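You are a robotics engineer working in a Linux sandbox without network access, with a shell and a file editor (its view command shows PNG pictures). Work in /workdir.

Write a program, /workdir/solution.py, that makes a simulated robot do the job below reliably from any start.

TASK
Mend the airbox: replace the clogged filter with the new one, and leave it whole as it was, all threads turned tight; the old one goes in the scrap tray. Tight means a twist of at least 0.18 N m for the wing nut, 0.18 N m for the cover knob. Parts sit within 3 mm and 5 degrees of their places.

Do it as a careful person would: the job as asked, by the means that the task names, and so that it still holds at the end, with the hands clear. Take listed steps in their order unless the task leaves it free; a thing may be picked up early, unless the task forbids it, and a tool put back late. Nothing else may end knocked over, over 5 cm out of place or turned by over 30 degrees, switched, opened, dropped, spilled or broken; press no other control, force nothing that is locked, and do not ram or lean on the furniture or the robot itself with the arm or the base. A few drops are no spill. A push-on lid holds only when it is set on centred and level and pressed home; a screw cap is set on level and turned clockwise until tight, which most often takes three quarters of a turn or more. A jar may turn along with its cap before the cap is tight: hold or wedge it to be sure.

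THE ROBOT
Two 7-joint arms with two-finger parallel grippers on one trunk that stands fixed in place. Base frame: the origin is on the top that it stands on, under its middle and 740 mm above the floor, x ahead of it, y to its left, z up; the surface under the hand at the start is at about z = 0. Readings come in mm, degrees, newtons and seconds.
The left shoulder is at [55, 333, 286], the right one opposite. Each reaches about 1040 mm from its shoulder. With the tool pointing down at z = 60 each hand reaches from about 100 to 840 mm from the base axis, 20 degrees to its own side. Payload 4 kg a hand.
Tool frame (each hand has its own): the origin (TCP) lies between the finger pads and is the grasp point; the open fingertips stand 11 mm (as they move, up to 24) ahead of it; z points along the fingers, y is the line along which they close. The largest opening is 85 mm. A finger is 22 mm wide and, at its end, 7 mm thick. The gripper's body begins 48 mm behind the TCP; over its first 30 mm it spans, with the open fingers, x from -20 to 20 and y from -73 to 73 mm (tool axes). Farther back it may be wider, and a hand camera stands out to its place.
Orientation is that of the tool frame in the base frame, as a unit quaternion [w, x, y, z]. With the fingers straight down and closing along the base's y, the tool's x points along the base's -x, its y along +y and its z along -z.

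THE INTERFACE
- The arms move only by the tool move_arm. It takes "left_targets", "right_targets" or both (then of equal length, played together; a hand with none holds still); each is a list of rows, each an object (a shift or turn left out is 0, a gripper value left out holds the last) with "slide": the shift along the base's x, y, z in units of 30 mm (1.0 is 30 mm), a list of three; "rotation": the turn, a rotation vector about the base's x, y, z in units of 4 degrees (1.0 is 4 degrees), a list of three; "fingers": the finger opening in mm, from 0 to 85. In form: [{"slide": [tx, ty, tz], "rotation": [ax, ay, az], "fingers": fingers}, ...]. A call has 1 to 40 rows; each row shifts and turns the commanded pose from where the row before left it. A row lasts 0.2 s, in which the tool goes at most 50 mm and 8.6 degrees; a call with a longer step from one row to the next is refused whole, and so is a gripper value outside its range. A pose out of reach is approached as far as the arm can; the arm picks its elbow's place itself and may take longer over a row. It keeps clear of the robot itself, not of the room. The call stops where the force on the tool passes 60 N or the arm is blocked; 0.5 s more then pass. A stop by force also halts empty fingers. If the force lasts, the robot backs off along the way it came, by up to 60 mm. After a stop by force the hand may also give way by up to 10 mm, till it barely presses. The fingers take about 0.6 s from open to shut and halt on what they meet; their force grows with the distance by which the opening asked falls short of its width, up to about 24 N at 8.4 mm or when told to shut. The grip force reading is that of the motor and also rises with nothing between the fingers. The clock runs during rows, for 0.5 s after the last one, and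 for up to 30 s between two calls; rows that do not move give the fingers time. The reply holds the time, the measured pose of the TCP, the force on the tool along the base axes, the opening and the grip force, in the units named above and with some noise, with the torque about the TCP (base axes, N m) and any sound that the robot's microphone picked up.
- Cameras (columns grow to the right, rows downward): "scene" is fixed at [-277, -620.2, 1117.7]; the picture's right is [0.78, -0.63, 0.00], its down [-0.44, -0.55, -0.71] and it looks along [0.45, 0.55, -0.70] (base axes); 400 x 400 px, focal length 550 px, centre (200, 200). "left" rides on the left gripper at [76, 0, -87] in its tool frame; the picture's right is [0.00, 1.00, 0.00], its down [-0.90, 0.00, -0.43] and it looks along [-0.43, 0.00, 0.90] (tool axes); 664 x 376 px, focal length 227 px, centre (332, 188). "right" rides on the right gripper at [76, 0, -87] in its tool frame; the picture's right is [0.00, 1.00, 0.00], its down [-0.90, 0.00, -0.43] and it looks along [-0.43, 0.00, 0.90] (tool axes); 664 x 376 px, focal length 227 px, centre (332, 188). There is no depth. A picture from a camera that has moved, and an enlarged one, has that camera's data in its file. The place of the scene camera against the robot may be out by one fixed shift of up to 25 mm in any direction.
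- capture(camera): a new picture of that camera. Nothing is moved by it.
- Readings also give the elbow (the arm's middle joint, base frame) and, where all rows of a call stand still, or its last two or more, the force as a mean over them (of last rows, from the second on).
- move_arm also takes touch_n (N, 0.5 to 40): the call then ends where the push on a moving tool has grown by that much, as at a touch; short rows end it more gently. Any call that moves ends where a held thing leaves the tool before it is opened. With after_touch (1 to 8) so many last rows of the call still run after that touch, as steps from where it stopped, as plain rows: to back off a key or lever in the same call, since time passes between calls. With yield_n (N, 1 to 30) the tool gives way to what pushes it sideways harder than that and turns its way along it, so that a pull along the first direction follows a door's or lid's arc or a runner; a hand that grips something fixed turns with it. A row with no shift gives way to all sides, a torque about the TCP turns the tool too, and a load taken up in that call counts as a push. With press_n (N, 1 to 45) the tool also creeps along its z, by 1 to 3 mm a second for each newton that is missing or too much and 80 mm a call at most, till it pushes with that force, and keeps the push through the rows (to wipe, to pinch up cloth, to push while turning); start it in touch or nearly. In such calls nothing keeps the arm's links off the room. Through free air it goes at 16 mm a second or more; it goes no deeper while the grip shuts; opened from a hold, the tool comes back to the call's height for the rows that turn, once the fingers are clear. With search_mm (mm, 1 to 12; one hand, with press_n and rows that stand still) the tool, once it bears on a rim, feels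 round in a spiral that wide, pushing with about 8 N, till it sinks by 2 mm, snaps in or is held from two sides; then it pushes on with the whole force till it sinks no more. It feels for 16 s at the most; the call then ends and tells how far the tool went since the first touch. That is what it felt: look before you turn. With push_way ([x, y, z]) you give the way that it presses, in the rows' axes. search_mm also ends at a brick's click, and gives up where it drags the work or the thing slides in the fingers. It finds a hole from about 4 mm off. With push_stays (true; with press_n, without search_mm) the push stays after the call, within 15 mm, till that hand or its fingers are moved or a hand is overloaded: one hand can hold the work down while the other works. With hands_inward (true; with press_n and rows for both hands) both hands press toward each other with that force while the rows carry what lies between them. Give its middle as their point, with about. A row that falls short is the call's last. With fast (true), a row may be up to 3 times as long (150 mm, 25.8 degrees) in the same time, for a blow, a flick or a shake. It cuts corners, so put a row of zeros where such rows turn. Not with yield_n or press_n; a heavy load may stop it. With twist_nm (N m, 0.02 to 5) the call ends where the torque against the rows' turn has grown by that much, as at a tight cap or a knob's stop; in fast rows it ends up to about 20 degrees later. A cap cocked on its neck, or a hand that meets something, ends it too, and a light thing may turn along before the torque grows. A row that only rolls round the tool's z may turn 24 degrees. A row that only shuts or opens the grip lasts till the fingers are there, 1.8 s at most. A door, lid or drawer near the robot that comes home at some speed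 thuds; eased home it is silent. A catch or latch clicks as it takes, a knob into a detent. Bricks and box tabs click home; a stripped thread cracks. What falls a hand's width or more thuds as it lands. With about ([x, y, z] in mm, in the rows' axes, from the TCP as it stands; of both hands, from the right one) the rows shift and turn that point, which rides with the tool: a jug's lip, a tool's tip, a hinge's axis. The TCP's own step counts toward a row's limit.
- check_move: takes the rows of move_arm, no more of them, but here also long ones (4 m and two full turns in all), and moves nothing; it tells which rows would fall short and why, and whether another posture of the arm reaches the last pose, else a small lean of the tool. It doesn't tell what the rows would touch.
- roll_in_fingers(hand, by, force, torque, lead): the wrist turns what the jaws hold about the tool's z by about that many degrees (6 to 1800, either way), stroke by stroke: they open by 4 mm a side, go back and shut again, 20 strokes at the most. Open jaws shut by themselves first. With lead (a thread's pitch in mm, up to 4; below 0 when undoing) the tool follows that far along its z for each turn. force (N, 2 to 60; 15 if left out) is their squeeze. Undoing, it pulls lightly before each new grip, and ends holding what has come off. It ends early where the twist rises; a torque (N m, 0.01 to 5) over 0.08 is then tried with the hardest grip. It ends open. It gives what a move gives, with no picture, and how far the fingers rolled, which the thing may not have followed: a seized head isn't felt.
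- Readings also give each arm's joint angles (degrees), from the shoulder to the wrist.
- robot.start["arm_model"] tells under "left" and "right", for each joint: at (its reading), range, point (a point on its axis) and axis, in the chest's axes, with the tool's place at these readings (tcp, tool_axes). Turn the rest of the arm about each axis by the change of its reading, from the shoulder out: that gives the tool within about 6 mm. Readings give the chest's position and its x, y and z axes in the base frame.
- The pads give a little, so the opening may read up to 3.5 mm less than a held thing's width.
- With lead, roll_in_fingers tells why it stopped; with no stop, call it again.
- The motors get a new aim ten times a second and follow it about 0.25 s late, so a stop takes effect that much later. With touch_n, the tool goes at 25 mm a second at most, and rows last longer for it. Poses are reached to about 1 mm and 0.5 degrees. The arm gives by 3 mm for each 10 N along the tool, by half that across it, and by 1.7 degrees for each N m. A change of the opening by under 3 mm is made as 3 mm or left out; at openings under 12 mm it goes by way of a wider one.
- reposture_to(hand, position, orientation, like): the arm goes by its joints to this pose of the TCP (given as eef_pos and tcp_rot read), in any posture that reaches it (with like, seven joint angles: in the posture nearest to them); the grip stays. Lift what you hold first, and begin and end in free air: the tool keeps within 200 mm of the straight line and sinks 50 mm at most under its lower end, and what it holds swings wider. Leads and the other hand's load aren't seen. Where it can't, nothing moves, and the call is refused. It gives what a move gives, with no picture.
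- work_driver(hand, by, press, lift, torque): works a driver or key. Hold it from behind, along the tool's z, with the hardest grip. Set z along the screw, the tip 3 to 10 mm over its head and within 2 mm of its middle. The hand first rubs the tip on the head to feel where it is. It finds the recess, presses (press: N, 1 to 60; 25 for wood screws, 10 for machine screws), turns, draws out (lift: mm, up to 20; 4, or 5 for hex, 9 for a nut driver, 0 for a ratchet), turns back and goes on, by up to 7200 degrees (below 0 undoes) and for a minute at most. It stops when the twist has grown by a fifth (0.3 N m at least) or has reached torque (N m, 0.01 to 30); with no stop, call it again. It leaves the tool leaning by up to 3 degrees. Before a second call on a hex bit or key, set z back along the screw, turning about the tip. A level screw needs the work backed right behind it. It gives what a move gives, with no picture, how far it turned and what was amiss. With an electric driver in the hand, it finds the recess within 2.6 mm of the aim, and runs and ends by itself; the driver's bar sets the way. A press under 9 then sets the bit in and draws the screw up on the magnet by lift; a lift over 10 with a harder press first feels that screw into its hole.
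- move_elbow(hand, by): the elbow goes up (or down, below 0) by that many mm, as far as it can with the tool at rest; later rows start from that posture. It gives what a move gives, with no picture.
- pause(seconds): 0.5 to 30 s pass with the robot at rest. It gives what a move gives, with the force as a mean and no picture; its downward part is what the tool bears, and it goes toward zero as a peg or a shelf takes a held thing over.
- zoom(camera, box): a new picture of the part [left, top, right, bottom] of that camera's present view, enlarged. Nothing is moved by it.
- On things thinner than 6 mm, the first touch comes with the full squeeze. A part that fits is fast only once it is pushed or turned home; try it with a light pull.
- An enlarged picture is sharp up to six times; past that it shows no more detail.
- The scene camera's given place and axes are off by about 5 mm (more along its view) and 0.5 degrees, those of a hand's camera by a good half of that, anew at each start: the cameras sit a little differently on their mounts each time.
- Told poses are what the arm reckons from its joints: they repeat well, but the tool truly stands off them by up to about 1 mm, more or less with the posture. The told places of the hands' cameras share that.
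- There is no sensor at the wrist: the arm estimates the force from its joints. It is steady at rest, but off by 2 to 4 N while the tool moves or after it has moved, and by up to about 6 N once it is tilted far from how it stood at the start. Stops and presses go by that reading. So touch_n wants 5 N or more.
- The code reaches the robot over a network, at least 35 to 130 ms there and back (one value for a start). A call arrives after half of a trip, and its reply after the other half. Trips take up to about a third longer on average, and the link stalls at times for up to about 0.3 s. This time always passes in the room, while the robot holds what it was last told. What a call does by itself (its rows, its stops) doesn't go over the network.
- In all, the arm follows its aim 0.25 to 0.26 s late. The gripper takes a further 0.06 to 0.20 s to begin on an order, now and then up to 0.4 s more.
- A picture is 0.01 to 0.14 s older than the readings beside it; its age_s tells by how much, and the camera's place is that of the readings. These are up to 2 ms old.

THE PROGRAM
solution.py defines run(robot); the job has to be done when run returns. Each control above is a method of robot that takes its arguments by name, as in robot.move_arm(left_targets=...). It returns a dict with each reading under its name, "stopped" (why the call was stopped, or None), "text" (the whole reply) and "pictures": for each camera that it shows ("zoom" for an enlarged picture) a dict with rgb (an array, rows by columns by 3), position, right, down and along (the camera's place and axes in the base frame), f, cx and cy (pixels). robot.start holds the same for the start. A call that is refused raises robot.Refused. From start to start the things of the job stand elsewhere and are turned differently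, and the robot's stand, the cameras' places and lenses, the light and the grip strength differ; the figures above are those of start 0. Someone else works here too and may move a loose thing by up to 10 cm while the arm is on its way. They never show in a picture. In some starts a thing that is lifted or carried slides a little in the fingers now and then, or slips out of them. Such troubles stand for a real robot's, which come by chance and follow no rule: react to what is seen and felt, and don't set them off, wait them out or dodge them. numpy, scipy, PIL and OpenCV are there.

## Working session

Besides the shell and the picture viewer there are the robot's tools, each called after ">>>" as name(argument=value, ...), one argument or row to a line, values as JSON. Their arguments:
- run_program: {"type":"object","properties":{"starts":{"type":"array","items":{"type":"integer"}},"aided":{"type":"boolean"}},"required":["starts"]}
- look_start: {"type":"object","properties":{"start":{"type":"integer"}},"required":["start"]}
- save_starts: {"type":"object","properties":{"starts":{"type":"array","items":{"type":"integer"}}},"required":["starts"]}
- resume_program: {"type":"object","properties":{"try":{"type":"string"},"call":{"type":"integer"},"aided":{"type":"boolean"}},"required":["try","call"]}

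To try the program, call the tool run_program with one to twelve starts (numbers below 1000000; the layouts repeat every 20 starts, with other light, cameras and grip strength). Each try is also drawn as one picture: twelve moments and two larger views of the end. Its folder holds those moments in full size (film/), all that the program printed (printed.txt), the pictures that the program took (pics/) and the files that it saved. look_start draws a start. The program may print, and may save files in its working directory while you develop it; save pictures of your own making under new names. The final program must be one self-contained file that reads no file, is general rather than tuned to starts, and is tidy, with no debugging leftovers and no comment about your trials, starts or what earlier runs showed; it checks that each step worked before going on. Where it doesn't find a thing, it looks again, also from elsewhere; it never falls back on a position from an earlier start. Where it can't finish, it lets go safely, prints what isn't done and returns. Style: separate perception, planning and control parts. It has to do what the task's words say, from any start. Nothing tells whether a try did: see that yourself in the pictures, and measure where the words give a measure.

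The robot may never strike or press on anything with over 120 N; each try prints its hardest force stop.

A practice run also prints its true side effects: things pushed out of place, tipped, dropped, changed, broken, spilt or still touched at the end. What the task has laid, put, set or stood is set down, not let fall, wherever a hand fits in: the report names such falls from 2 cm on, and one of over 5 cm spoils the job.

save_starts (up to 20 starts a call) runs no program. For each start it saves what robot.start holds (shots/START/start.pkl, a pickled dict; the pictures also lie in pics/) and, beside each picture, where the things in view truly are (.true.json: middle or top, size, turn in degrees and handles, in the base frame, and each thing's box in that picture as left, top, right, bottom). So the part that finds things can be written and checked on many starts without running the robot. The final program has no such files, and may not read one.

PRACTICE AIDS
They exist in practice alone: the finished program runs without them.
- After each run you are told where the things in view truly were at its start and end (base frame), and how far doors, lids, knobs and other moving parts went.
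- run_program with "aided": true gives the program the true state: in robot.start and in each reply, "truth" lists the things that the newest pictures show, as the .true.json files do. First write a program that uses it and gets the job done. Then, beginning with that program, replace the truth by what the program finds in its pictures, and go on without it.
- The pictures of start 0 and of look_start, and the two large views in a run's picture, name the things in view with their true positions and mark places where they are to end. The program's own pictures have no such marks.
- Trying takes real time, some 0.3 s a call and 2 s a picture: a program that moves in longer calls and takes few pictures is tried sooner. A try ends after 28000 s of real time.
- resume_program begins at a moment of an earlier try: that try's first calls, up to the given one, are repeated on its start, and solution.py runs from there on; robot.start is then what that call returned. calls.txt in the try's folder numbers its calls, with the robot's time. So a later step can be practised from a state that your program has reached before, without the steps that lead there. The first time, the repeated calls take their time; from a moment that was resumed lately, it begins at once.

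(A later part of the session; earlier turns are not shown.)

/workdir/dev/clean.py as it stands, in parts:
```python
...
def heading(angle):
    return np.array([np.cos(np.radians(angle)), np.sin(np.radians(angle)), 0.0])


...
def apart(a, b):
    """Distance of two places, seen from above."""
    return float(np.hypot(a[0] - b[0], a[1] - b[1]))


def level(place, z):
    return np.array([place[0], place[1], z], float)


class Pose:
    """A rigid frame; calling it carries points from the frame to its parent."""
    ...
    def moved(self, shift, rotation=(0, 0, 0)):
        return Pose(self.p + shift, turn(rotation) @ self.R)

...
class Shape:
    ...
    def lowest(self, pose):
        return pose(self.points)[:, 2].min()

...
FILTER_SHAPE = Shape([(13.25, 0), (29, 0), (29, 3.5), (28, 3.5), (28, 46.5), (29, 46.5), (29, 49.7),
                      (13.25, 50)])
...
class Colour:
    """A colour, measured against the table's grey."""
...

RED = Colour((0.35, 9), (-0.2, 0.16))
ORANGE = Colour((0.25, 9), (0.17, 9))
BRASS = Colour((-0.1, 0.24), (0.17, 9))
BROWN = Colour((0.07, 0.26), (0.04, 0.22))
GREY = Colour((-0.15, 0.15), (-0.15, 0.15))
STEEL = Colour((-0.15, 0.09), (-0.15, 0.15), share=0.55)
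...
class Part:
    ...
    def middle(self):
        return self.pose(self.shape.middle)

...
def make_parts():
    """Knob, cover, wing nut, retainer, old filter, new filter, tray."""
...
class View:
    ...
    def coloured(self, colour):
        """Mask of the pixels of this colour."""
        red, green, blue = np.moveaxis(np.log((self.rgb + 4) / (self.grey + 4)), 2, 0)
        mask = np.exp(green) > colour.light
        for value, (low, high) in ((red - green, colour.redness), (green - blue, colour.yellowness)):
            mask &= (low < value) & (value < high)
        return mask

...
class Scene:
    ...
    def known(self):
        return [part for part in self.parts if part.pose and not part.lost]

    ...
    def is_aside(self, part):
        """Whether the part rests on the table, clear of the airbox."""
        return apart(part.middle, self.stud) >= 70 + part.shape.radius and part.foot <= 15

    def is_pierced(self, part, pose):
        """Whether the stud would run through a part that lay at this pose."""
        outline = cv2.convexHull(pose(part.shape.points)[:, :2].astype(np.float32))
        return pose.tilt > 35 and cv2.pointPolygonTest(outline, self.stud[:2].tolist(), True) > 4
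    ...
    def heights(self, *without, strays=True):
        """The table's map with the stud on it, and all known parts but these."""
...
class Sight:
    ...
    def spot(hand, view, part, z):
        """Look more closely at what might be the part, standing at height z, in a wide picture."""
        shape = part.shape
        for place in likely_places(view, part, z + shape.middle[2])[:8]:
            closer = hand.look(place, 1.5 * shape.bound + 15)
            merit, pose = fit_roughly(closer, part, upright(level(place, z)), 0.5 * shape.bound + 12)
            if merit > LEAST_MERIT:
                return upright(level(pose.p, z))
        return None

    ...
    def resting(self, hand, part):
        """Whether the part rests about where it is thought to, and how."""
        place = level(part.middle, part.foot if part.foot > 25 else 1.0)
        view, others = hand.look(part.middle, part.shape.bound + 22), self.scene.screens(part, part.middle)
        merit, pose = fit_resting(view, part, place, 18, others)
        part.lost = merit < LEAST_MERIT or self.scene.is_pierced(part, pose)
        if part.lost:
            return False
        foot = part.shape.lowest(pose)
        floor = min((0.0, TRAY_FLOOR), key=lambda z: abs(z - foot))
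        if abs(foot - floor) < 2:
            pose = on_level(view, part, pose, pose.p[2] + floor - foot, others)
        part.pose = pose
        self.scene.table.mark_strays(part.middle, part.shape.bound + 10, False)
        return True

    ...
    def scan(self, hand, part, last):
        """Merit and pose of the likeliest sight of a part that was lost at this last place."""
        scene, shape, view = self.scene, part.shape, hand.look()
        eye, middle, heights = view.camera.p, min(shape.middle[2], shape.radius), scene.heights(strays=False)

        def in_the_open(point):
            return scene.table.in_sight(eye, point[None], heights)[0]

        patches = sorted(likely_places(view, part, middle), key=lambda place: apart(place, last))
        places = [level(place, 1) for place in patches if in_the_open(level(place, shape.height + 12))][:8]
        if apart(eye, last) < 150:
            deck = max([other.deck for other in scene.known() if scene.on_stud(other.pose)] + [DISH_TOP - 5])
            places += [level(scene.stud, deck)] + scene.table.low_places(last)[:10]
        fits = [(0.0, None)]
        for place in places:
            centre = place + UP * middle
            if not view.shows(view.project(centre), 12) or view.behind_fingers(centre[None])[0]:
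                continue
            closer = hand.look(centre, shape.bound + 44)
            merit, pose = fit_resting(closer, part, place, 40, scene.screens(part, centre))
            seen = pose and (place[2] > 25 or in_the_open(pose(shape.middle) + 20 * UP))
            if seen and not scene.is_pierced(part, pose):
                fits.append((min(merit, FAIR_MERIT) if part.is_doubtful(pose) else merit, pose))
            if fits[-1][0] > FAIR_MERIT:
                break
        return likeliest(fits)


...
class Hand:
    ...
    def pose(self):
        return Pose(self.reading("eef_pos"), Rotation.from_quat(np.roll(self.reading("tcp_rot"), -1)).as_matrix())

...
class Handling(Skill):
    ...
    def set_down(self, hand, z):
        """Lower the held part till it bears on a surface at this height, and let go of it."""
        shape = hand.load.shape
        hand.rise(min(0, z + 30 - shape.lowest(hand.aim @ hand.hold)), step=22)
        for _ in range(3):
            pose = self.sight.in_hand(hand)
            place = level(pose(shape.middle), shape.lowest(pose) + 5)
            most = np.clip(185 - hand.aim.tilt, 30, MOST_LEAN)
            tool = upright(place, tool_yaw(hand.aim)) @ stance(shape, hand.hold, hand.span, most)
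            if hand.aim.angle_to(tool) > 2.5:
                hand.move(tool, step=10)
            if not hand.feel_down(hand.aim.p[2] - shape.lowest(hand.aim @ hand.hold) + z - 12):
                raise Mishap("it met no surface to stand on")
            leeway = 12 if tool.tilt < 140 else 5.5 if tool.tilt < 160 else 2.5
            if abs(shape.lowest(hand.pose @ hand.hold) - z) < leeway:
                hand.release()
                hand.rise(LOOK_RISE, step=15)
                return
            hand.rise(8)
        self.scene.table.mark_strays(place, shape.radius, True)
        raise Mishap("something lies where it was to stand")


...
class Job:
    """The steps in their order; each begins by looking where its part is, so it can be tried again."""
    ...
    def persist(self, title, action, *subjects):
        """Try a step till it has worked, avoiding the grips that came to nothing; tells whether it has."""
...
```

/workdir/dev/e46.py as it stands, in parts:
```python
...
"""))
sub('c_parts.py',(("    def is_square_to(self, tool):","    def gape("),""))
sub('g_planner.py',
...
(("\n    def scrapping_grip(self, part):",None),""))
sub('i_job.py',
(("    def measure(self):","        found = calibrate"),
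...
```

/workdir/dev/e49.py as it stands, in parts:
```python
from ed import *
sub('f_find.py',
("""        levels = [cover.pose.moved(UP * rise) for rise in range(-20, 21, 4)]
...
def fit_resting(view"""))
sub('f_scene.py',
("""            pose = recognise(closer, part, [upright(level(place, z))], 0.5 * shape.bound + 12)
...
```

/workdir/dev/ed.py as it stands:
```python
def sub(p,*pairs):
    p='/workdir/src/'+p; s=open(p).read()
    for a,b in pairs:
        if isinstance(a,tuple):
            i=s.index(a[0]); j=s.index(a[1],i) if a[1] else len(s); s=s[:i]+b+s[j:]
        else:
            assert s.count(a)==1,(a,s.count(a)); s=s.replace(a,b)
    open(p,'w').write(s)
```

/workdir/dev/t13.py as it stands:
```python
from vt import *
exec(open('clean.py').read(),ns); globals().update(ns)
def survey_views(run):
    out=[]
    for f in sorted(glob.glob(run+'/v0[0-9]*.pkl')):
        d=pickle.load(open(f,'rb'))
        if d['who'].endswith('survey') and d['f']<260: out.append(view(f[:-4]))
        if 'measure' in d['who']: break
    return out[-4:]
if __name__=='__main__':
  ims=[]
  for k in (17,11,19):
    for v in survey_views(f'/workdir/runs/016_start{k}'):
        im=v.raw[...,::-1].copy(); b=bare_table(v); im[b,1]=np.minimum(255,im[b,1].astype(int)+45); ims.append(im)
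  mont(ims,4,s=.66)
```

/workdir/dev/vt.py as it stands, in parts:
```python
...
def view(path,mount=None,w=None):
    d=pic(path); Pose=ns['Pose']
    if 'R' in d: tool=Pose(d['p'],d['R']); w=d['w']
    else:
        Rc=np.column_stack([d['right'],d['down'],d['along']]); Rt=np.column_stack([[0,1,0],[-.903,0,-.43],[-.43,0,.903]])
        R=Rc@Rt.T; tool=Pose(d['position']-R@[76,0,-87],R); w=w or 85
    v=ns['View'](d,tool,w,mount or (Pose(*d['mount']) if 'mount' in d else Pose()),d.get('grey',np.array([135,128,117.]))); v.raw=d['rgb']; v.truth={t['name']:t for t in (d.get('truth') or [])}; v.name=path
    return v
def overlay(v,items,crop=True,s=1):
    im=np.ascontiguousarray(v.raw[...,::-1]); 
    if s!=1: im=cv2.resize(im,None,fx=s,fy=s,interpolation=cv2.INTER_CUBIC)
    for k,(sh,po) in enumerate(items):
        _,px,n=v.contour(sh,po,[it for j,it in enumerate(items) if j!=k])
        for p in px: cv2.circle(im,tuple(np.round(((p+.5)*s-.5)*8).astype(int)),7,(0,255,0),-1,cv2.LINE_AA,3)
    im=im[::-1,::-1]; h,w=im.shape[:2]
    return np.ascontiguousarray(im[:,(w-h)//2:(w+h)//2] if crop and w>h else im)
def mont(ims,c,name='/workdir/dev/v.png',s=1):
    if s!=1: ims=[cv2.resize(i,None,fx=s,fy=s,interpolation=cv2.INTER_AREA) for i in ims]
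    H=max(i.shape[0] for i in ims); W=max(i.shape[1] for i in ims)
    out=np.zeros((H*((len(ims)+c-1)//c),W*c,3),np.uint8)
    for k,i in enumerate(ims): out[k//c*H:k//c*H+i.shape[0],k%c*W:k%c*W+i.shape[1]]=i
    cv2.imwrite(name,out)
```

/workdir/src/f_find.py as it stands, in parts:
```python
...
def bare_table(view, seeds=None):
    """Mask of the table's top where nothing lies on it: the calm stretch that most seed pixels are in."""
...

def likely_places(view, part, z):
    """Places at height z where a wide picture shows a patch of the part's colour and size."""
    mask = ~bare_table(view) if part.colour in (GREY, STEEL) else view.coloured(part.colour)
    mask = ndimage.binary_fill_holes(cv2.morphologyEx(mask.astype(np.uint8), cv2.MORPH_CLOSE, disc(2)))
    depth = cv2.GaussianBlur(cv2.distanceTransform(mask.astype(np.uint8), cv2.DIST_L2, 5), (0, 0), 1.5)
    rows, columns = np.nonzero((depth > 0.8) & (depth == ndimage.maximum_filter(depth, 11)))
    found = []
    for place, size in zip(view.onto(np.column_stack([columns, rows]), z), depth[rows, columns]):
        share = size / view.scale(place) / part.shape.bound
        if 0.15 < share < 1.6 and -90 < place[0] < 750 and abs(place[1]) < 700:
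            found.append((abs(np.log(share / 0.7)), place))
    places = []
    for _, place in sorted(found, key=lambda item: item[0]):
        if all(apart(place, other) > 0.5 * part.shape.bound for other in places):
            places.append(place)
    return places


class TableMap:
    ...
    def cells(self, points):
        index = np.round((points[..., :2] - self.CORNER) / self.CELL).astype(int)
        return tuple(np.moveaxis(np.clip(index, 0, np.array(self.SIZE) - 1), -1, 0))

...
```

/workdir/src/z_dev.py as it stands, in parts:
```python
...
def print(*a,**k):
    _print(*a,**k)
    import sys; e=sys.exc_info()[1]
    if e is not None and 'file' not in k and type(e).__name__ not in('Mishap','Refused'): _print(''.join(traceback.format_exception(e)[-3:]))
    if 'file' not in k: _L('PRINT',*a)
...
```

```bash
cd /workdir/dev; cat > e50.py <<'EOF'
from ed import *
sub('f_find.py',
("""def likely_places(view, part, z):
    \"\"\"Places at height z where a wide picture shows a patch of the part's colour and size.\"\"\"
    mask = ~bare_table(view) if part.colour in (GREY, STEEL) else view.coloured(part.colour)
""","""def likely_places(view, part, z, mask):
    \"\"\"Places at height z where this mask of a wide picture has a patch of the part's size.\"\"\"
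"""))
sub('f_scene.py',
("likely_places(view, part, z + shape.middle[2])[:8]","likely_places(view, part, z + shape.middle[2], view.coloured(part.colour))[:8]"),
("""        patches = sorted(likely_places(view, part, middle), key=lambda place: apart(place, last))
        places = [level(place, 1) for place in patches if in_the_open(level(place, shape.height + 12))][:8]
""","""        places = []         # a colour may be washed out by glare, so whatever stands out is looked at, too
        for mask in [view.coloured(part.colour)] * (part.colour not in (GREY, STEEL)) + [~bare_table(view)]:
            patches = sorted(likely_places(view, part, middle, mask), key=lambda place: apart(place, last))
            places += [level(place, 1) for place in patches if in_the_open(level(place, shape.height + 12))
                       and all(apart(place, other) > 15 for other in places)][:8]
"""),
("""        \"\"\"Whether the part rests on the table, clear of the airbox.\"\"\"
        return apart(part.middle, self.stud) >= 70 + part.shape.radius and part.foot <= 15

    def is_pierced(self, part, pose):
        \"\"\"Whether the stud would run through a part that lay at this pose.\"\"\"
""","""        \"\"\"Whether the part rests on the table, clear of the airbox and the tray.\"\"\"
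        taken = [self.stud] + [other.pose.p for other in self.known() if other is self.tray]
        return part.foot <= 15 and all(apart(part.middle, place) >= 70 + part.shape.radius for place in taken)

    def rules_out(self, part, pose):
        \"\"\"Whether a part at this pose would hover beside the stack, or have the stud run through it.\"\"\"
        if part.shape.lowest(pose) > 80 and apart(pose(part.shape.middle), self.stud) > FILTER_SHAPE.radius:
            return True
"""),
("self.scene.is_pierced(part, pose)","self.scene.rules_out(part, pose)"),
("not scene.is_pierced(part, pose)","not scene.rules_out(part, pose)"))
sub('i_job.py',
("if abs(shape.lowest(hand.pose @ hand.hold) - z) < leeway:","if -max(leeway, 6) < shape.lowest(hand.pose @ hand.hold) - z < leeway:"))
EOF
python3 e50.py; cat > ../src/zz_moved.txt <<'EOF'

# ---- practice only: shift the believed places of parked parts, to exercise the search
import random
def _search(self):
    sc=self.scene; rng=random.Random(int(self.worker.mount.p[0]*1e6))
    for part in (sc.nut,sc.retainer,sc.knob,sc.cover,sc.new,sc.nut,sc.retainer,sc.knob):
        true=part.pose; H=sc.heights(part); room=ndimage.distance_transform_edt(H==0)*5
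        for _ in range(200):
            d=rng.uniform(40,100)*heading(rng.uniform(0,360)); q=true.moved(d)
            if room[sc.table.cells(q.p)]>part.shape.radius+25 and q.p[0]>170: break
        part.pose=q; t0=self.worker.readings['time_s']; n0=_n[0]
        ok=self.persist('find '+part.name,self.finding.locate,part)
        print(part.name,'err %.0f'%apart(part.pose.p,true.p) if ok else 'FAILED','pics',_n[0]-n0,'tilt %.0f'%part.pose.tilt)
        part.pose,part.lost=true,False
_steps0=Job.steps
Job.steps=lambda self: _steps0(self)[:7]+[('search',_search,self)]
Job.TRIES=3
EOF
./build.sh dev zz_moved.txt && python3 unused.py | grep -v free; awk 'length>120' clean.py
```

```text
2105 /workdir/dev/clean.py
unused []
undefined []
```

>>> run_program(
  starts=[61,200,202,203,204,206,207,209,211,213,215,217],
  aided=true,
)

```text
start 61: the program ran to its end; ended at 668 s after 413 calls; force stops 0; side effects: none; picture: runs/033_start61/film.png
truly, at the start (base frame, mm): new filter middle [165.0, 319.0, 25.0], turned -180.0 degrees; airbox cover middle [150.0, 50.0, 80.0], turned -90.0 degrees; cover knob middle [150.0, 50.0, 136.0], turned -90.0 degrees; scrap tray top [270.0, -330.0, 4.0], turned -90.0 degrees; leaflet middle [476.0, 17.0, 133.0], turned -107.0 degrees; ball bearing middle [190.0, -190.0, 7.0], turned -85.0 degrees
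truly, at the end (base frame, mm): new filter middle [165.0, 319.0, 25.0], turned -180.0 degrees; filter retainer middle [259.0, 272.0, 6.0], turned -90.0 degrees; airbox cover middle [280.0, -30.0, 44.0], turned -90.0 degrees; wing nut middle [279.0, 170.0, 10.0], turned 0.0 degrees; cover knob middle [300.0, 71.0, 12.0], turned -116.0 degrees; clogged filter middle [150.0, 50.0, 61.0], turned -90.0 degrees; scrap tray top [270.0, -330.0, 4.0], turned -90.0 degrees; oil bottle middle [570.0, -430.0, 102.0], turned -80.0 degrees; scrap tray middle [270.0, -330.0, 15.0], turned -90.0 degrees
wing nut err 0 pics 6 tilt 0
retainer err 0 pics 6 tilt 0
cover knob err 0 pics 6 tilt 0
cover err 0 pics 6 tilt 0
new filter err 7 pics 6 tilt 0
wing nut err 0 pics 6 tilt 0
retainer err 0 pics 7 tilt 0
cover knob err 0 pics 7 tilt 0
The airbox is mended.

start 200: the program ran to its end; ended at 744 s after 443 calls; force stops 0; side effects: none; picture: runs/033_start200/film.png
truly, at the start (base frame, mm): new filter middle [425.0, 236.0, 25.0], turned -55.0 degrees; airbox cover middle [250.0, 150.0, 80.0], turned -90.0 degrees; cover knob middle [250.0, 150.0, 136.0], turned -90.0 degrees; scrap tray top [370.0, -230.0, 4.0], turned -90.0 degrees; leaflet middle [612.0, 242.0, 133.0], turned -89.0 degrees; ball bearing middle [290.0, -90.0, 7.0], turned -85.0 degrees; scrap tray middle [370.0, -230.0, 15.0], turned -90.0 degrees; spray can middle [690.0, 650.0, 98.0], turned -100.0 degrees
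truly, at the end (base frame, mm): new filter middle [425.0, 236.0, 25.0], turned -55.0 degrees; filter retainer middle [458.0, -14.0, 6.0], turned -73.0 degrees; airbox cover middle [401.0, 90.0, 44.0], turned -90.0 degrees; wing nut middle [426.0, -42.0, 10.0], turned 121.0 degrees; cover knob middle [221.0, 10.0, 12.0], turned -119.0 degrees; clogged filter middle [250.0, 150.0, 61.0], turned -90.0 degrees; scrap tray top [370.0, -230.0, 4.0], turned -90.0 degrees; scrap tray middle [370.0, -230.0, 15.0], turned -90.0 degrees
take off the retainer: it slipped out of the fingers
wing nut err 19 pics 6 tilt 0
retainer err 0 pics 6 tilt 0
cover knob err 0 pics 6 tilt 0
cover err 1 pics 6 tilt 0
new filter err 4 pics 6 tilt 1
wing nut err 19 pics 6 tilt 0
retainer err 0 pics 6 tilt 0
cover knob err 0 pics 18 tilt 0
The airbox is mended.

start 202: the program ran to its end; ended at 676 s after 408 calls; force stops 0; side effects: none; picture: runs/033_start202/film.png
truly, at the start (base frame, mm): new filter middle [306.0, -39.0, 25.0], turned -51.0 degrees; airbox cover middle [200.0, -50.0, 80.0], turned -90.0 degrees; cover knob middle [200.0, -50.0, 136.0], turned -90.0 degrees; scrap tray top [320.0, -430.0, 4.0], turned -90.0 degrees; leaflet middle [545.0, 148.0, 133.0], turned -80.0 degrees; scrap tray middle [320.0, -430.0, 15.0], turned -90.0 degrees; ball bearing middle [240.0, -290.0, 7.0], turned -85.0 degrees
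truly, at the end (base frame, mm): new filter middle [306.0, -39.0, 25.0], turned -51.0 degrees; filter retainer middle [380.0, -229.0, 6.0], turned -120.0 degrees; airbox cover middle [359.0, 70.0, 44.0], turned -90.0 degrees; wing nut middle [280.0, 190.0, 10.0], turned 69.0 degrees; cover knob middle [360.0, -131.0, 12.0], turned -146.0 degrees; clogged filter middle [200.0, -50.0, 61.0], turned -90.0 degrees; scrap tray top [320.0, -430.0, 4.0], turned -90.0 degrees; scrap tray middle [320.0, -430.0, 15.0], turned -90.0 degrees; ball bearing middle [240.0, -290.0, 7.0], turned -85.0 degrees
wing nut err 0 pics 6 tilt 0
retainer err 0 pics 7 tilt 0
cover knob err 0 pics 6 tilt 0
cover err 0 pics 6 tilt 0
new filter err 2 pics 6 tilt 0
wing nut err 0 pics 6 tilt 0
retainer err 0 pics 6 tilt 0
cover knob err 0 pics 6 tilt 0
The airbox is mended.

start 203: the program ran to its end; ended at 689 s after 427 calls; force stops 0; side effects: none; picture: runs/033_start203/film.png
truly, at the start (base frame, mm): new filter middle [320.0, 273.0, 25.0], turned 65.0 degrees; airbox cover middle [200.0, 100.0, 80.0], turned -90.0 degrees; cover knob middle [200.0, 100.0, 136.0], turned -90.0 degrees; scrap tray top [320.0, -280.0, 4.0], turned -90.0 degrees; leaflet middle [557.0, 80.0, 133.0], turned -94.0 degrees; spray can middle [640.0, 600.0, 98.0], turned -100.0 degrees; ball bearing middle [240.0, -140.0, 7.0], turned -85.0 degrees; scrap tray middle [320.0, -280.0, 15.0], turned -90.0 degrees
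truly, at the end (base frame, mm): new filter middle [320.0, 273.0, 25.0], turned 65.0 degrees; filter retainer middle [201.0, -50.0, 6.0], turned -90.0 degrees; airbox cover middle [341.0, 50.0, 44.0], turned -90.0 degrees; wing nut middle [339.0, -69.0, 10.0], turned 125.0 degrees; cover knob middle [340.0, 151.0, 12.0], turned -117.0 degrees; clogged filter middle [200.0, 100.0, 61.0], turned -90.0 degrees; scrap tray top [320.0, -280.0, 4.0], turned -90.0 degrees; scrap tray middle [320.0, -280.0, 15.0], turned -90.0 degrees; oil bottle middle [620.0, -380.0, 102.0], turned -80.0 degrees
wing nut err 0 pics 6 tilt 0
retainer err 0 pics 6 tilt 0
cover knob err 0 pics 7 tilt 0
cover err 0 pics 6 tilt 0
new filter err 4 pics 6 tilt 0
wing nut err 0 pics 6 tilt 0
retainer err 0 pics 6 tilt 0
cover knob err 0 pics 6 tilt 0
The airbox is mended.

start 204: the program ran to its end; ended at 665 s after 415 calls; force stops 0; side effects: none; picture: runs/033_start204/film.png
truly, at the start (base frame, mm): new filter middle [331.0, 351.0, 25.0], turned -113.0 degrees; airbox cover middle [200.0, 150.0, 80.0], turned -90.0 degrees; cover knob middle [200.0, 150.0, 136.0], turned -90.0 degrees; scrap tray top [320.0, -230.0, 4.0], turned -90.0 degrees; spray can middle [640.0, 650.0, 98.0], turned -100.0 degrees; leaflet middle [577.0, 367.0, 133.0], turned -86.0 degrees; ball bearing middle [240.0, -90.0, 7.0], turned -85.0 degrees; scrap tray middle [320.0, -230.0, 15.0], turned -90.0 degrees
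truly, at the end (base frame, mm): new filter middle [330.0, 406.0, 25.0], turned -112.0 degrees; filter retainer middle [461.0, 51.0, 6.0], turned -120.0 degrees; airbox cover middle [340.0, 50.0, 44.0], turned -90.0 degrees; wing nut middle [201.0, -10.0, 10.0], turned -20.0 degrees; cover knob middle [341.0, 171.0, 12.0], turned -119.0 degrees; clogged filter middle [200.0, 150.0, 61.0], turned -90.0 degrees; scrap tray top [320.0, -230.0, 4.0], turned -90.0 degrees; oil bottle middle [620.0, -330.0, 102.0], turned -80.0 degrees; scrap tray middle [320.0, -230.0, 15.0], turned -90.0 degrees
wing nut err 0 pics 6 tilt 0
retainer err 1 pics 6 tilt 0
cover knob err 1 pics 6 tilt 0
cover err 0 pics 6 tilt 0
new filter err 58 pics 6 tilt 0
wing nut err 0 pics 6 tilt 0
retainer err 1 pics 6 tilt 0
cover knob err 1 pics 6 tilt 0
The airbox is mended.

start 206: the program ran to its end; ended at 667 s after 405 calls; force stops 0; side effects: none; picture: runs/033_start206/film.png
truly, at the start (base frame, mm): new filter middle [362.0, 444.0, 25.0], turned 11.0 degrees; airbox cover middle [283.0, 212.0, 80.0], turned -135.0 degrees; cover knob middle [283.0, 212.0, 136.0], turned -135.0 degrees; scrap tray top [99.0, -141.0, 4.0], turned -135.0 degrees; leaflet middle [592.0, 156.0, 133.0], turned -147.0 degrees; ball bearing middle [141.0, 14.0, 7.0], turned -130.0 degrees
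truly, at the end (base frame, mm): new filter middle [362.0, 444.0, 25.0], turned 11.0 degrees; filter retainer middle [241.0, -49.0, 6.0], turned -135.0 degrees; airbox cover middle [180.0, 109.0, 44.0], turned -135.0 degrees; wing nut middle [320.0, -8.0, 10.0], turned -43.0 degrees; cover knob middle [259.0, 50.0, 12.0], turned -134.0 degrees; clogged filter middle [283.0, 212.0, 61.0], turned -135.0 degrees; scrap tray top [99.0, -141.0, 4.0], turned -135.0 degrees; oil bottle middle [240.0, -424.0, 102.0], turned -125.0 degrees
wing nut err 0 pics 6 tilt 0
retainer err 0 pics 6 tilt 0
cover knob err 0 pics 6 tilt 0
cover err 0 pics 6 tilt 0
new filter err 1 pics 6 tilt 0
wing nut err 0 pics 6 tilt 0
retainer err 0 pics 6 tilt 0
cover knob err 0 pics 6 tilt 0
The airbox is mended.

start 207: the program ran to its end; ended at 692 s after 422 calls; force stops 0; side effects: none; picture: runs/033_start207/film.png
truly, at the start (base frame, mm): new filter middle [258.0, 256.0, 25.0], turned 24.0 degrees; airbox cover middle [200.0, -50.0, 80.0], turned -90.0 degrees; cover knob middle [200.0, -50.0, 136.0], turned -90.0 degrees; scrap tray top [320.0, -430.0, 4.0], turned -90.0 degrees; leaflet middle [544.0, 134.0, 133.0], turned -78.0 degrees; ball bearing middle [240.0, -290.0, 7.0], turned -85.0 degrees; scrap tray middle [320.0, -430.0, 15.0], turned -90.0 degrees
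truly, at the end (base frame, mm): new filter middle [258.0, 256.0, 25.0], turned 24.0 degrees; filter retainer middle [340.0, 70.0, 6.0], turned -120.0 degrees; airbox cover middle [341.0, -129.0, 44.0], turned -90.0 degrees; wing nut middle [316.0, 147.0, 10.0], turned 53.0 degrees; cover knob middle [341.0, -10.0, 12.0], turned -119.0 degrees; clogged filter middle [200.0, -50.0, 61.0], turned -90.0 degrees; scrap tray top [320.0, -430.0, 4.0], turned -90.0 degrees; scrap tray middle [320.0, -430.0, 15.0], turned -90.0 degrees; ball bearing middle [240.0, -290.0, 7.0], turned -85.0 degrees
take off the wing nut: it slipped out of the fingers
wing nut err 0 pics 6 tilt 0
retainer err 1 pics 6 tilt 0
cover knob err 0 pics 6 tilt 0
cover err 0 pics 6 tilt 0
new filter err 5 pics 6 tilt 0
wing nut err 0 pics 6 tilt 0
retainer err 1 pics 6 tilt 0
cover knob err 1 pics 6 tilt 0
The airbox is mended.

start 209: the program ran to its end; ended at 784 s after 445 calls; force stops 0; side effects: none; picture: runs/033_start209/film.png
truly, at the start (base frame, mm): new filter middle [224.0, 262.0, 25.0], turned -89.0 degrees; airbox cover middle [200.0, 0.0, 80.0], turned -90.0 degrees; cover knob middle [200.0, 0.0, 136.0], turned -90.0 degrees; scrap tray top [320.0, -380.0, 4.0], turned -90.0 degrees; leaflet middle [491.0, 137.0, 133.0], turned -95.0 degrees; oil bottle middle [620.0, -480.0, 102.0], turned -80.0 degrees; scrap tray middle [320.0, -380.0, 15.0], turned -90.0 degrees; ball bearing middle [240.0, -240.0, 7.0], turned -85.0 degrees
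truly, at the end (base frame, mm): new filter middle [224.0, 262.0, 25.0], turned -89.0 degrees; filter retainer middle [499.0, -189.0, 6.0], turned -90.0 degrees; airbox cover middle [400.0, -170.0, 44.0], turned -120.0 degrees; wing nut middle [320.0, 190.0, 10.0], turned -25.0 degrees; cover knob middle [300.0, -130.0, 12.0], turned -177.0 degrees; clogged filter middle [200.0, 0.0, 61.0], turned -90.0 degrees; scrap tray top [320.0, -380.0, 4.0], turned -90.0 degrees; scrap tray middle [320.0, -380.0, 15.0], turned -90.0 degrees; ball bearing middle [240.0, -240.0, 7.0], turned -85.0 degrees; oil bottle middle [620.0, -480.0, 102.0], turned -80.0 degrees
wing nut err 0 pics 6 tilt 0
retainer err 0 pics 6 tilt 0
cover knob err 0 pics 7 tilt 0
cover err 0 pics 6 tilt 0
new filter err 2 pics 6 tilt 1
wing nut err 0 pics 6 tilt 0
retainer err 1 pics 6 tilt 0
cover knob err 0 pics 20 tilt 0
The airbox is mended.

start 211: the program ran to its end; ended at 837 s after 473 calls; force stops 0; side effects: none; picture: runs/033_start211/film.png
truly, at the start (base frame, mm): new filter middle [234.0, 430.0, 25.0], turned 173.0 degrees; airbox cover middle [250.0, 150.0, 80.0], turned -90.0 degrees; cover knob middle [250.0, 150.0, 136.0], turned -90.0 degrees; scrap tray top [370.0, -230.0, 4.0], turned -90.0 degrees; leaflet middle [511.0, 365.0, 133.0], turned -93.0 degrees; ball bearing middle [290.0, -90.0, 7.0], turned -85.0 degrees; spray can middle [690.0, 650.0, 98.0], turned -100.0 degrees
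truly, at the end (base frame, mm): new filter middle [234.0, 430.0, 25.0], turned 173.0 degrees; filter retainer middle [461.0, -73.0, 6.0], turned -119.0 degrees; airbox cover middle [381.0, 30.0, 44.0], turned -90.0 degrees; wing nut middle [500.0, 29.0, 10.0], turned 171.0 degrees; cover knob middle [219.0, -10.0, 12.0], turned -88.0 degrees; clogged filter middle [250.0, 150.0, 61.0], turned -90.0 degrees; scrap tray top [370.0, -230.0, 4.0], turned -90.0 degrees; scrap tray middle [370.0, -230.0, 15.0], turned -90.0 degrees; leaflet middle [511.0, 365.0, 133.0], turned -93.0 degrees
wing nut err 0 pics 6 tilt 0
retainer err 0 pics 6 tilt 0
cover knob err 0 pics 6 tilt 0
cover err 0 pics 59 tilt 0
new filter err 3 pics 6 tilt 0
wing nut err 0 pics 6 tilt 0
retainer err 0 pics 6 tilt 0
cover knob err 1 pics 6 tilt 0
The airbox is mended.

start 213: the program ran to its end; ended at 965 s after 519 calls; force stops 0; side effects: none; picture: runs/033_start213/film.png
truly, at the start (base frame, mm): new filter middle [357.0, 176.0, 25.0], turned -155.0 degrees; airbox cover middle [250.0, 150.0, 80.0], turned -90.0 degrees; cover knob middle [250.0, 150.0, 136.0], turned -90.0 degrees; scrap tray top [370.0, -230.0, 4.0], turned -90.0 degrees; leaflet middle [586.0, 350.0, 133.0], turned -111.0 degrees; ball bearing middle [290.0, -90.0, 7.0], turned -85.0 degrees
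truly, at the end (base frame, mm): new filter middle [357.0, 176.0, 25.0], turned -155.0 degrees; filter retainer middle [420.0, 69.0, 6.0], turned -90.0 degrees; airbox cover middle [613.0, -97.0, 44.0], turned -59.0 degrees; wing nut middle [341.0, 11.0, 10.0], turned 123.0 degrees; cover knob middle [221.0, -9.0, 12.0], turned -90.0 degrees; clogged filter middle [250.0, 150.0, 61.0], turned -90.0 degrees; scrap tray top [370.0, -230.0, 4.0], turned -90.0 degrees; scrap tray middle [370.0, -230.0, 15.0], turned -90.0 degrees
take off the cover: it slipped out of the fingers
take off the cover: it slipped out of the fingers
wing nut err 0 pics 6 tilt 0
retainer err 0 pics 6 tilt 0
cover knob err 0 pics 6 tilt 0
cover err 0 pics 6 tilt 0
new filter err 1 pics 6 tilt 0
wing nut err 0 pics 7 tilt 0
retainer err 0 pics 6 tilt 0
cover knob err 0 pics 6 tilt 0
The airbox is mended.

start 215: the program ran to its end; ended at 714 s after 434 calls; force stops 0; side effects: none; picture: runs/033_start215/film.png
truly, at the start (base frame, mm): new filter middle [449.0, 490.0, 25.0], turned -116.0 degrees; airbox cover middle [200.0, 50.0, 80.0], turned -90.0 degrees; cover knob middle [200.0, 50.0, 136.0], turned -90.0 degrees; scrap tray top [320.0, -330.0, 4.0], turned -90.0 degrees; ball bearing middle [240.0, -190.0, 7.0], turned -85.0 degrees; leaflet middle [555.0, 186.0, 133.0], turned -79.0 degrees; scrap tray middle [320.0, -330.0, 15.0], turned -90.0 degrees
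truly, at the end (base frame, mm): new filter middle [449.0, 490.0, 25.0], turned -116.0 degrees; filter retainer middle [220.0, -89.0, 6.0], turned -90.0 degrees; airbox cover middle [374.0, -84.0, 44.0], turned -90.0 degrees; wing nut middle [340.0, -130.0, 10.0], turned 121.0 degrees; cover knob middle [320.0, 131.0, 12.0], turned -90.0 degrees; clogged filter middle [200.0, 50.0, 61.0], turned -90.0 degrees; scrap tray top [320.0, -330.0, 4.0], turned -90.0 degrees; scrap tray middle [320.0, -330.0, 15.0], turned -90.0 degrees; oil bottle middle [620.0, -430.0, 102.0], turned -80.0 degrees
wing nut err 0 pics 6 tilt 0
retainer err 0 pics 6 tilt 0
cover knob err 0 pics 6 tilt 0
cover err 96 pics 6 tilt 0
new filter err 5 pics 6 tilt 0
looking for the wing nut: the right arm did not get where it was sent
wing nut err 0 pics 9 tilt 0
retainer err 0 pics 6 tilt 0
cover knob err 0 pics 6 tilt 0
The airbox is mended.

start 217: the program ran to its end; ended at 757 s after 442 calls; force stops 0; side effects: none; picture: runs/033_start217/film.png
truly, at the start (base frame, mm): new filter middle [491.0, 378.0, 25.0], turned -119.0 degrees; airbox cover middle [283.0, 212.0, 80.0], turned -135.0 degrees; cover knob middle [283.0, 212.0, 136.0], turned -135.0 degrees; leaflet middle [496.0, 39.0, 133.0], turned -151.0 degrees; ball bearing middle [141.0, 14.0, 7.0], turned -130.0 degrees; scrap tray middle [99.0, -141.0, 15.0], turned -135.0 degrees
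truly, at the end (base frame, mm): new filter middle [491.0, 378.0, 25.0], turned -119.0 degrees; filter retainer middle [240.0, 70.0, 6.0], turned -135.0 degrees; airbox cover middle [240.0, -71.0, 44.0], turned -135.0 degrees; wing nut middle [421.0, 170.0, 10.0], turned -71.0 degrees; cover knob middle [180.0, 110.0, 12.0], turned -13.0 degrees; clogged filter middle [283.0, 212.0, 61.0], turned -135.0 degrees; scrap tray top [99.0, -141.0, 4.0], turned -135.0 degrees; oil bottle middle [240.0, -424.0, 102.0], turned -125.0 degrees
wing nut err 1 pics 6 tilt 0
retainer err 0 pics 6 tilt 0
cover knob err 0 pics 21 tilt 0
cover err 90 pics 2 tilt 117
new filter err 3 pics 6 tilt 0
wing nut err 1 pics 6 tilt 0
retainer err 1 pics 6 tilt 0
cover knob err 1 pics 7 tilt 0
The airbox is mended.
```

```bash
cd /workdir/runs; grep "_search.* cover met" 033_start217/log.txt | cut -c1-200; echo; grep "_search.* cover met" 033_start211/log.txt | cut -c1-170 | sed -n '1,8p;$p'; grep "_search.* cover knob met" 033_start217/log.txt | cut -c1-170 | head -18
```

```text
   v093 fit_resting _search>locate>inspect>resting cover met 0.37 [ 278.49 -142.6    39.26] tilt 117.4 spin -152 col 0.16 T [240.0, -71.0, 44.0] [0.0, 88.0] -135.0 0 5.2s

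   v077 fit_resting _search>locate>inspect>resting cover met 0.09 [391.07  75.99  42.96] tilt 87.5 spin -10 col 0.39 T [381.0, 30.0, 44.0] [0.0, 88.0] -90.0 0 9.7s
   v079 fit_resting _search>locate>sightings>scan cover met 0.45 [381.02  28.97  43.77] tilt 0.5 spin -0 col 0.99 T [381.0, 30.0, 44.0] [0.0, 88.0] -90.0 0 11.5s
   v080 fit_resting _search>locate>sightings>scan cover met 0.0 NONE T [381.0, 30.0, 44.0] [0.0, 88.0] -90.0 0 9.8s
   v081 fit_resting _search>locate>sightings>scan cover met 0.05 [430.63 -22.05  39.65] tilt 90.7 spin -41 col 0.11 T [381.0, 30.0, 44.0] [0.0, 88.0] -90.0 0 8.8s
   v082 fit_resting _search>locate>sightings>scan cover met 0.0 NONE T [381.0, 30.0, 44.0] [0.0, 88.0] -90.0 0 12.8s
   v083 fit_resting _search>locate>sightings>scan cover met 0.0 NONE T [381.0, 30.0, 44.0] [0.0, 88.0] -90.0 0 10.0s
   v084 fit_resting _search>locate>sightings>scan cover met 0.0 NONE T [381.0, 30.0, 44.0] [0.0, 88.0] -90.0 0 11.7s
   v085 fit_resting _search>locate>sightings>scan cover met 0.0 NONE T [381.0, 30.0, 44.0] [0.0, 88.0] -90.0 0 9.9s
   v134 on_level _search>locate>inspect>resting cover met [0.48] [380.81  30.02   0.33] tilt 0.5 spin -0 col 0.98 T [381.0, 30.0, 44.0] [0.0, 88.0] -90.0 0 0.0s
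   v072 fit_resting _search>locate>inspect>resting cover knob met 0.18 [238.22  88.03  20.11] tilt 91.8 spin -21 col 1.00 T [180.0, 110.0, 12.0] [0.0, 23.0] -13.0 0 6.9s
   v074 fit_resting _search>locate>sightings>scan cover knob met 0.15 [245.4   83.17  19.  ] tilt 89.4 spin -86 col 1.00 T [180.0, 110.0, 12.0] [0.0, 23.0] -13.0 0 10.2s
   v075 fit_resting _search>locate>sightings>scan cover knob met 0.13 [419.18 175.08  18.56] tilt 88.8 spin -49 col 0.51 T [180.0, 110.0, 12.0] [0.0, 23.0] -13.0 0 12.6s
   v076 fit_resting _search>locate>sightings>scan cover knob met 0.29 [304.99 230.16 103.24] tilt 91.9 spin -26 col 1.00 T [180.0, 110.0, 12.0] [0.0, 23.0] -13.0 0 10.0s
   v077 fit_resting _search>locate>sightings>scan cover knob met 0.22 [265.1  143.29  18.71] tilt 95.1 spin -120 col 1.00 T [180.0, 110.0, 12.0] [0.0, 23.0] -13.0 0 12.7s
   v078 fit_resting _search>locate>sightings>scan cover knob met 0.12 [260.66 195.11  19.37] tilt 92.0 spin 66 col 0.81 T [180.0, 110.0, 12.0] [0.0, 23.0] -13.0 0 8.9s
   v079 fit_resting _search>locate>sightings>scan cover knob met 0.26 [296.19 187.67  15.96] tilt 51.3 spin -150 col 0.66 T [180.0, 110.0, 12.0] [0.0, 23.0] -13.0 0 14.6s
   v080 fit_resting _search>locate>sightings>scan cover knob met 0.2 [216.27 192.28  19.08] tilt 94.4 spin -115 col 1.00 T [180.0, 110.0, 12.0] [0.0, 23.0] -13.0 0 10.6s
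   v081 fit_resting _search>locate>sightings>scan cover knob met 0.18 [114.87 -53.97  21.35] tilt 81.3 spin -29 col 1.00 T [180.0, 110.0, 12.0] [0.0, 23.0] -13.0 0 12.4s
   v082 fit_resting _search>locate>sightings>scan cover knob met 0.24 [259.69 221.65  15.97] tilt 50.7 spin -83 col 0.72 T [180.0, 110.0, 12.0] [0.0, 23.0] -13.0 0 12.7s
   v083 fit_resting _search>locate>sightings>scan cover knob met 0.2 [299.71 188.14  16.19] tilt 50.5 spin -139 col 0.70 T [180.0, 110.0, 12.0] [0.0, 23.0] -13.0 0 11.3s
   v084 fit_resting _search>locate>sightings>scan cover knob met 0.21 [174.08 -96.24  16.72] tilt 50.6 spin 127 col 1.00 T [180.0, 110.0, 12.0] [0.0, 23.0] -13.0 0 9.8s
   v085 fit_resting _search>locate>sightings>scan cover knob met 0.03 [307.17 234.74  16.07] tilt 50.9 spin -12 col 0.88 T [180.0, 110.0, 12.0] [0.0, 23.0] -13.0 0 7.9s
   v086 fit_resting _search>locate>sightings>scan cover knob met 0.27 [ 90.77 -87.38  13.19] tilt 0.0 spin 6 col 0.99 T [180.0, 110.0, 12.0] [0.0, 23.0] -13.0 0 5.6s
   v088 fit_resting _search>locate>sightings>scan cover knob met 0.18 [267.61  41.67  14.64] tilt 50.8 spin 47 col 1.00 T [180.0, 110.0, 12.0] [0.0, 23.0] -13.0 0 8.5s
   v089 fit_resting _search>locate>sightings>scan cover knob met 0.52 [179.69 111.26  11.14] tilt 0.0 spin 23 col 1.00 T [180.0, 110.0, 12.0] [0.0, 23.0] -13.0 0 0.9s
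   v091 fit_resting _search>locate>inspect>resting cover knob met 0.68 [180.16 109.89  11.25] tilt 0.0 spin 23 col 1.00 T [180.0, 110.0, 12.0] [0.0, 23.0] -13.0 0 0.3s
   v091 on_level _search>locate>inspect>resting cover knob met [0.68] [180.09 109.96  -0.  ] tilt 0.0 spin 23 col 1.00 T [180.0, 110.0, 12.0] [0.0, 23.0] -13.0 0 0.0s
```

```bash
cd /workdir/dev; cat > t36.py <<'EOF'
from t13 import *
cover=make_parts()[1]; ims=[]
for r,k in (('033_start217',93),('033_start211',79)):
    p='/workdir/runs/%s/'%r; v=view(p+'v%03d'%k); R=pickle.load(open(p+'r%03d.pkl'%k,'rb'))
    ims.append(overlay(v,[(cover.shape,Pose(*R['pose']))],crop=False))
mont(ims,2)
EOF
python3 t36.py; cd ../runs; cat 02[6-9]_*/log.txt 03*/log.txt | grep "fit_resting.*>resting" | python3 -c "
import sys,re,numpy as np,collections
D=collections.defaultdict(list)
for l in sys.stdin:
    m=re.search(r'resting (cover knob|cover|wing nut|retainer|new filter|clogged filter) met ([\d.]+) \[([^]]*)\] tilt ([\d.]+) spin \S+ col ([\d.]+)(?: T \[([^]]*)\])?',l)
    if not m or float(m.group(2))<.3: continue
    p=np.array(m.group(3).split(),float); t=np.array(m.group(6).split(','),float) if m.group(6) else None
    D[m.group(1),float(m.group(4))>35].append((float(m.group(2)),float(m.group(5)),-1 if t is None else np.linalg.norm((p-t)[:2])))
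for k in sorted(D):
    a=np.array(D[k]); good=a[(a[:,2]<8)]; bad=a[a[:,2]>=8]
    print(k,len(good),'merit',np.percentile(good[:,0],[0,5,50]).round(2) if len(good) else '','col',np.percentile(good[:,1],[0,5,50]).round(2) if len(good) else '','BAD',bad.round(2).tolist())
"
```

```text
('clogged filter', False) 69 merit [0.37 0.41 0.51] col [0.17 0.41 0.58] BAD [[0.31, 0.06, 600.47]]
('clogged filter', True) 2 merit [0.37 0.37 0.38] col [0.27 0.27 0.32] BAD []
('cover', False) 86 merit [0.44 0.48 0.56] col [0.9  0.94 0.97] BAD []
('cover', True) 2 merit [0.52 0.53 0.57] col [0.89 0.89 0.92] BAD [[0.37, 0.16, 81.29]]
('cover knob', False) 100 merit [0.51 0.59 0.66] col [1. 1. 1.] BAD []
('cover knob', True) 4 merit [0.53 0.53 0.55] col [0.68 0.71 0.94] BAD []
('new filter', False) 61 merit [0.4  0.49 0.54] col [0.57 0.68 0.79] BAD []
('new filter', True) 6 merit [0.33 0.33 0.34] col [0.25 0.3  0.52] BAD []
('retainer', False) 94 merit [0.55 0.61 0.67] col [0.98 0.98 0.99] BAD []
('retainer', True) 7 merit [0.59 0.59 0.62] col [0.98 0.98 0.99] BAD [[0.64, 0.74, 78.9], [0.61, 0.71, 77.8], [0.62, 0.73, 79.39], [0.61, 0.69, 78.28], [0.62, 0.73, 78.94]]
('wing nut', False) 103 merit [0.39 0.61 0.69] col [0.51 0.56 0.96] BAD []
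('wing nut', True) 19 merit [0.43 0.43 0.53] col [0.44 0.5  0.99] BAD [[0.31, 0.31, 126.18], [0.31, 0.16, 133.46]]
```

View /workdir/dev/v.png

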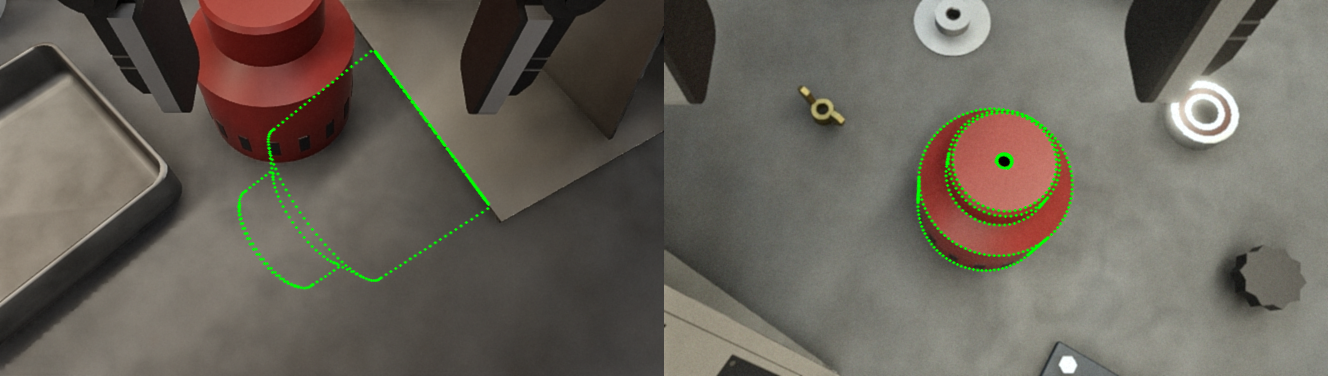

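```bash
cd /workdir/runs; grep "fit_resting.*>resting retainer met 0.6.* col 0.[67]" 02[6-9]_*/log.txt 03*/log.txt | cut -c1-230 | head -3; cat 02[6-9]_*/log.txt 03*/log.txt | grep " recognise \| fit_roughly " | python3 -c "
import sys,re,numpy as np,collections
D=collections.defaultdict(list)
for l in sys.stdin:
    m=re.search(r'(\w+) (cover knob|cover|wing nut|retainer|new filter|clogged filter) met .* col ([\d.]+)',l)
    if m: D[m.group(2),m.group(1)].append(float(m.group(3)))
for k in sorted(D): print(k,len(D[k]),np.percentile(D[k],[0,1,5,50]).round(2))
"
```

```text
030_start77/log.txt:   v054 fit_resting take_off>locate>inspect>resting retainer met 0.64 [276.22 216.    95.56] tilt 179.6 spin -82 col 0.74 T [259.0, 139.0, 11.0] [5.0, 16.0] -157.0 0 1.0s
030_start77/log.txt:   v056 fit_resting take_off>locate>inspect>resting retainer met 0.61 [274.91 215.16  95.67] tilt 179.6 spin 55 col 0.71 T [259.0, 139.0, 11.0] [5.0, 16.0] -157.0 0 1.7s
030_start77/log.txt:   v058 fit_resting take_off>locate>inspect>resting retainer met 0.62 [275.56 216.64  95.72] tilt 179.6 spin -102 col 0.73 T [259.0, 139.0, 11.0] [5.0, 16.0] -157.0 0 1.0s
('clogged filter', 'in_hand') 41 [0.13 0.19 0.29 0.45]
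('clogged filter', 'on_stud') 32 [0.7  0.7  0.71 0.75]
('clogged filter', 'see_in_hand') 24 [0.27 0.27 0.29 0.39]
('clogged filter', 'see_on_stud') 24 [0.71 0.71 0.71 0.75]
('cover', 'calibrate') 618 [0.64 0.66 0.68 0.73]
('cover', 'in_hand') 147 [0.73 0.75 0.8  0.91]
('cover', 'on_stud') 76 [0.9  0.9  0.92 0.96]
('cover', 'see_in_hand') 102 [0.66 0.66 0.72 0.92]
('cover', 'see_on_stud') 57 [0.88 0.9  0.93 0.96]
('cover', 'spot') 84 [0.41 0.41 0.67 0.82]
('cover knob', 'in_hand') 141 [0.87 0.87 0.89 0.99]
('cover knob', 'on_stud') 882 [0.57 0.65 0.81 0.91]
('cover knob', 'see_in_hand') 199 [0.53 0.63 0.87 0.99]
('cover knob', 'see_on_stud') 727 [0.55 0.6  0.84 0.91]
('new filter', 'in_hand') 136 [0.32 0.39 0.59 0.84]
('new filter', 'on_stud') 30 [0.82 0.83 0.84 0.85]
('new filter', 'see_in_hand') 131 [0.54 0.62 0.68 0.85]
('new filter', 'see_on_stud') 24 [0.81 0.82 0.84 0.85]
('new filter', 'spot') 78 [0.15 0.3  0.38 0.89]
('retainer', 'in_hand') 126 [0.5  0.61 0.7  0.95]
('retainer', 'on_stud') 73 [0.98 0.98 0.98 0.99]
('retainer', 'see_in_hand') 199 [0.4  0.59 0.88 0.99]
('retainer', 'see_on_stud') 57 [0.98 0.98 0.99 0.99]
('wing nut', 'in_hand') 156 [0.54 0.59 0.76 0.89]
('wing nut', 'on_stud') 952 [0.44 0.48 0.59 0.77]
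('wing nut', 'see_in_hand') 171 [0.5  0.57 0.66 0.9 ]
('wing nut', 'see_on_stud') 769 [0.42 0.47 0.6  0.77]
```

```bash
cd /workdir/dev; cat > e51.py <<'EOF'
from ed import *
sub('c_parts.py',("RED = Colour((0.35, 9), (-0.2, 0.16))","RED = Colour((0.35, 9), (-0.2, 0.16), share=0.45)"),
("BRASS = Colour((-0.1, 0.24), (0.17, 9))","BRASS = Colour((-0.1, 0.24), (0.17, 9), share=0.25)"))
EOF
python3 e51.py; ./build.sh && python3 unused.py | grep -v free; cmp clean.py ../solution.py && echo clean; grep -n "open(\|pickle\|truth" ../solution.py
```

```text
2105 /workdir/dev/clean.py
unused []
undefined []
clean
989:        def in_the_open(point):
995:            places += [level(place, 1) for place in patches if in_the_open(level(place, shape.height + 12))
1007:            seen = pose and (place[2] > 25 or in_the_open(pose(shape.middle) + 20 * UP))
```

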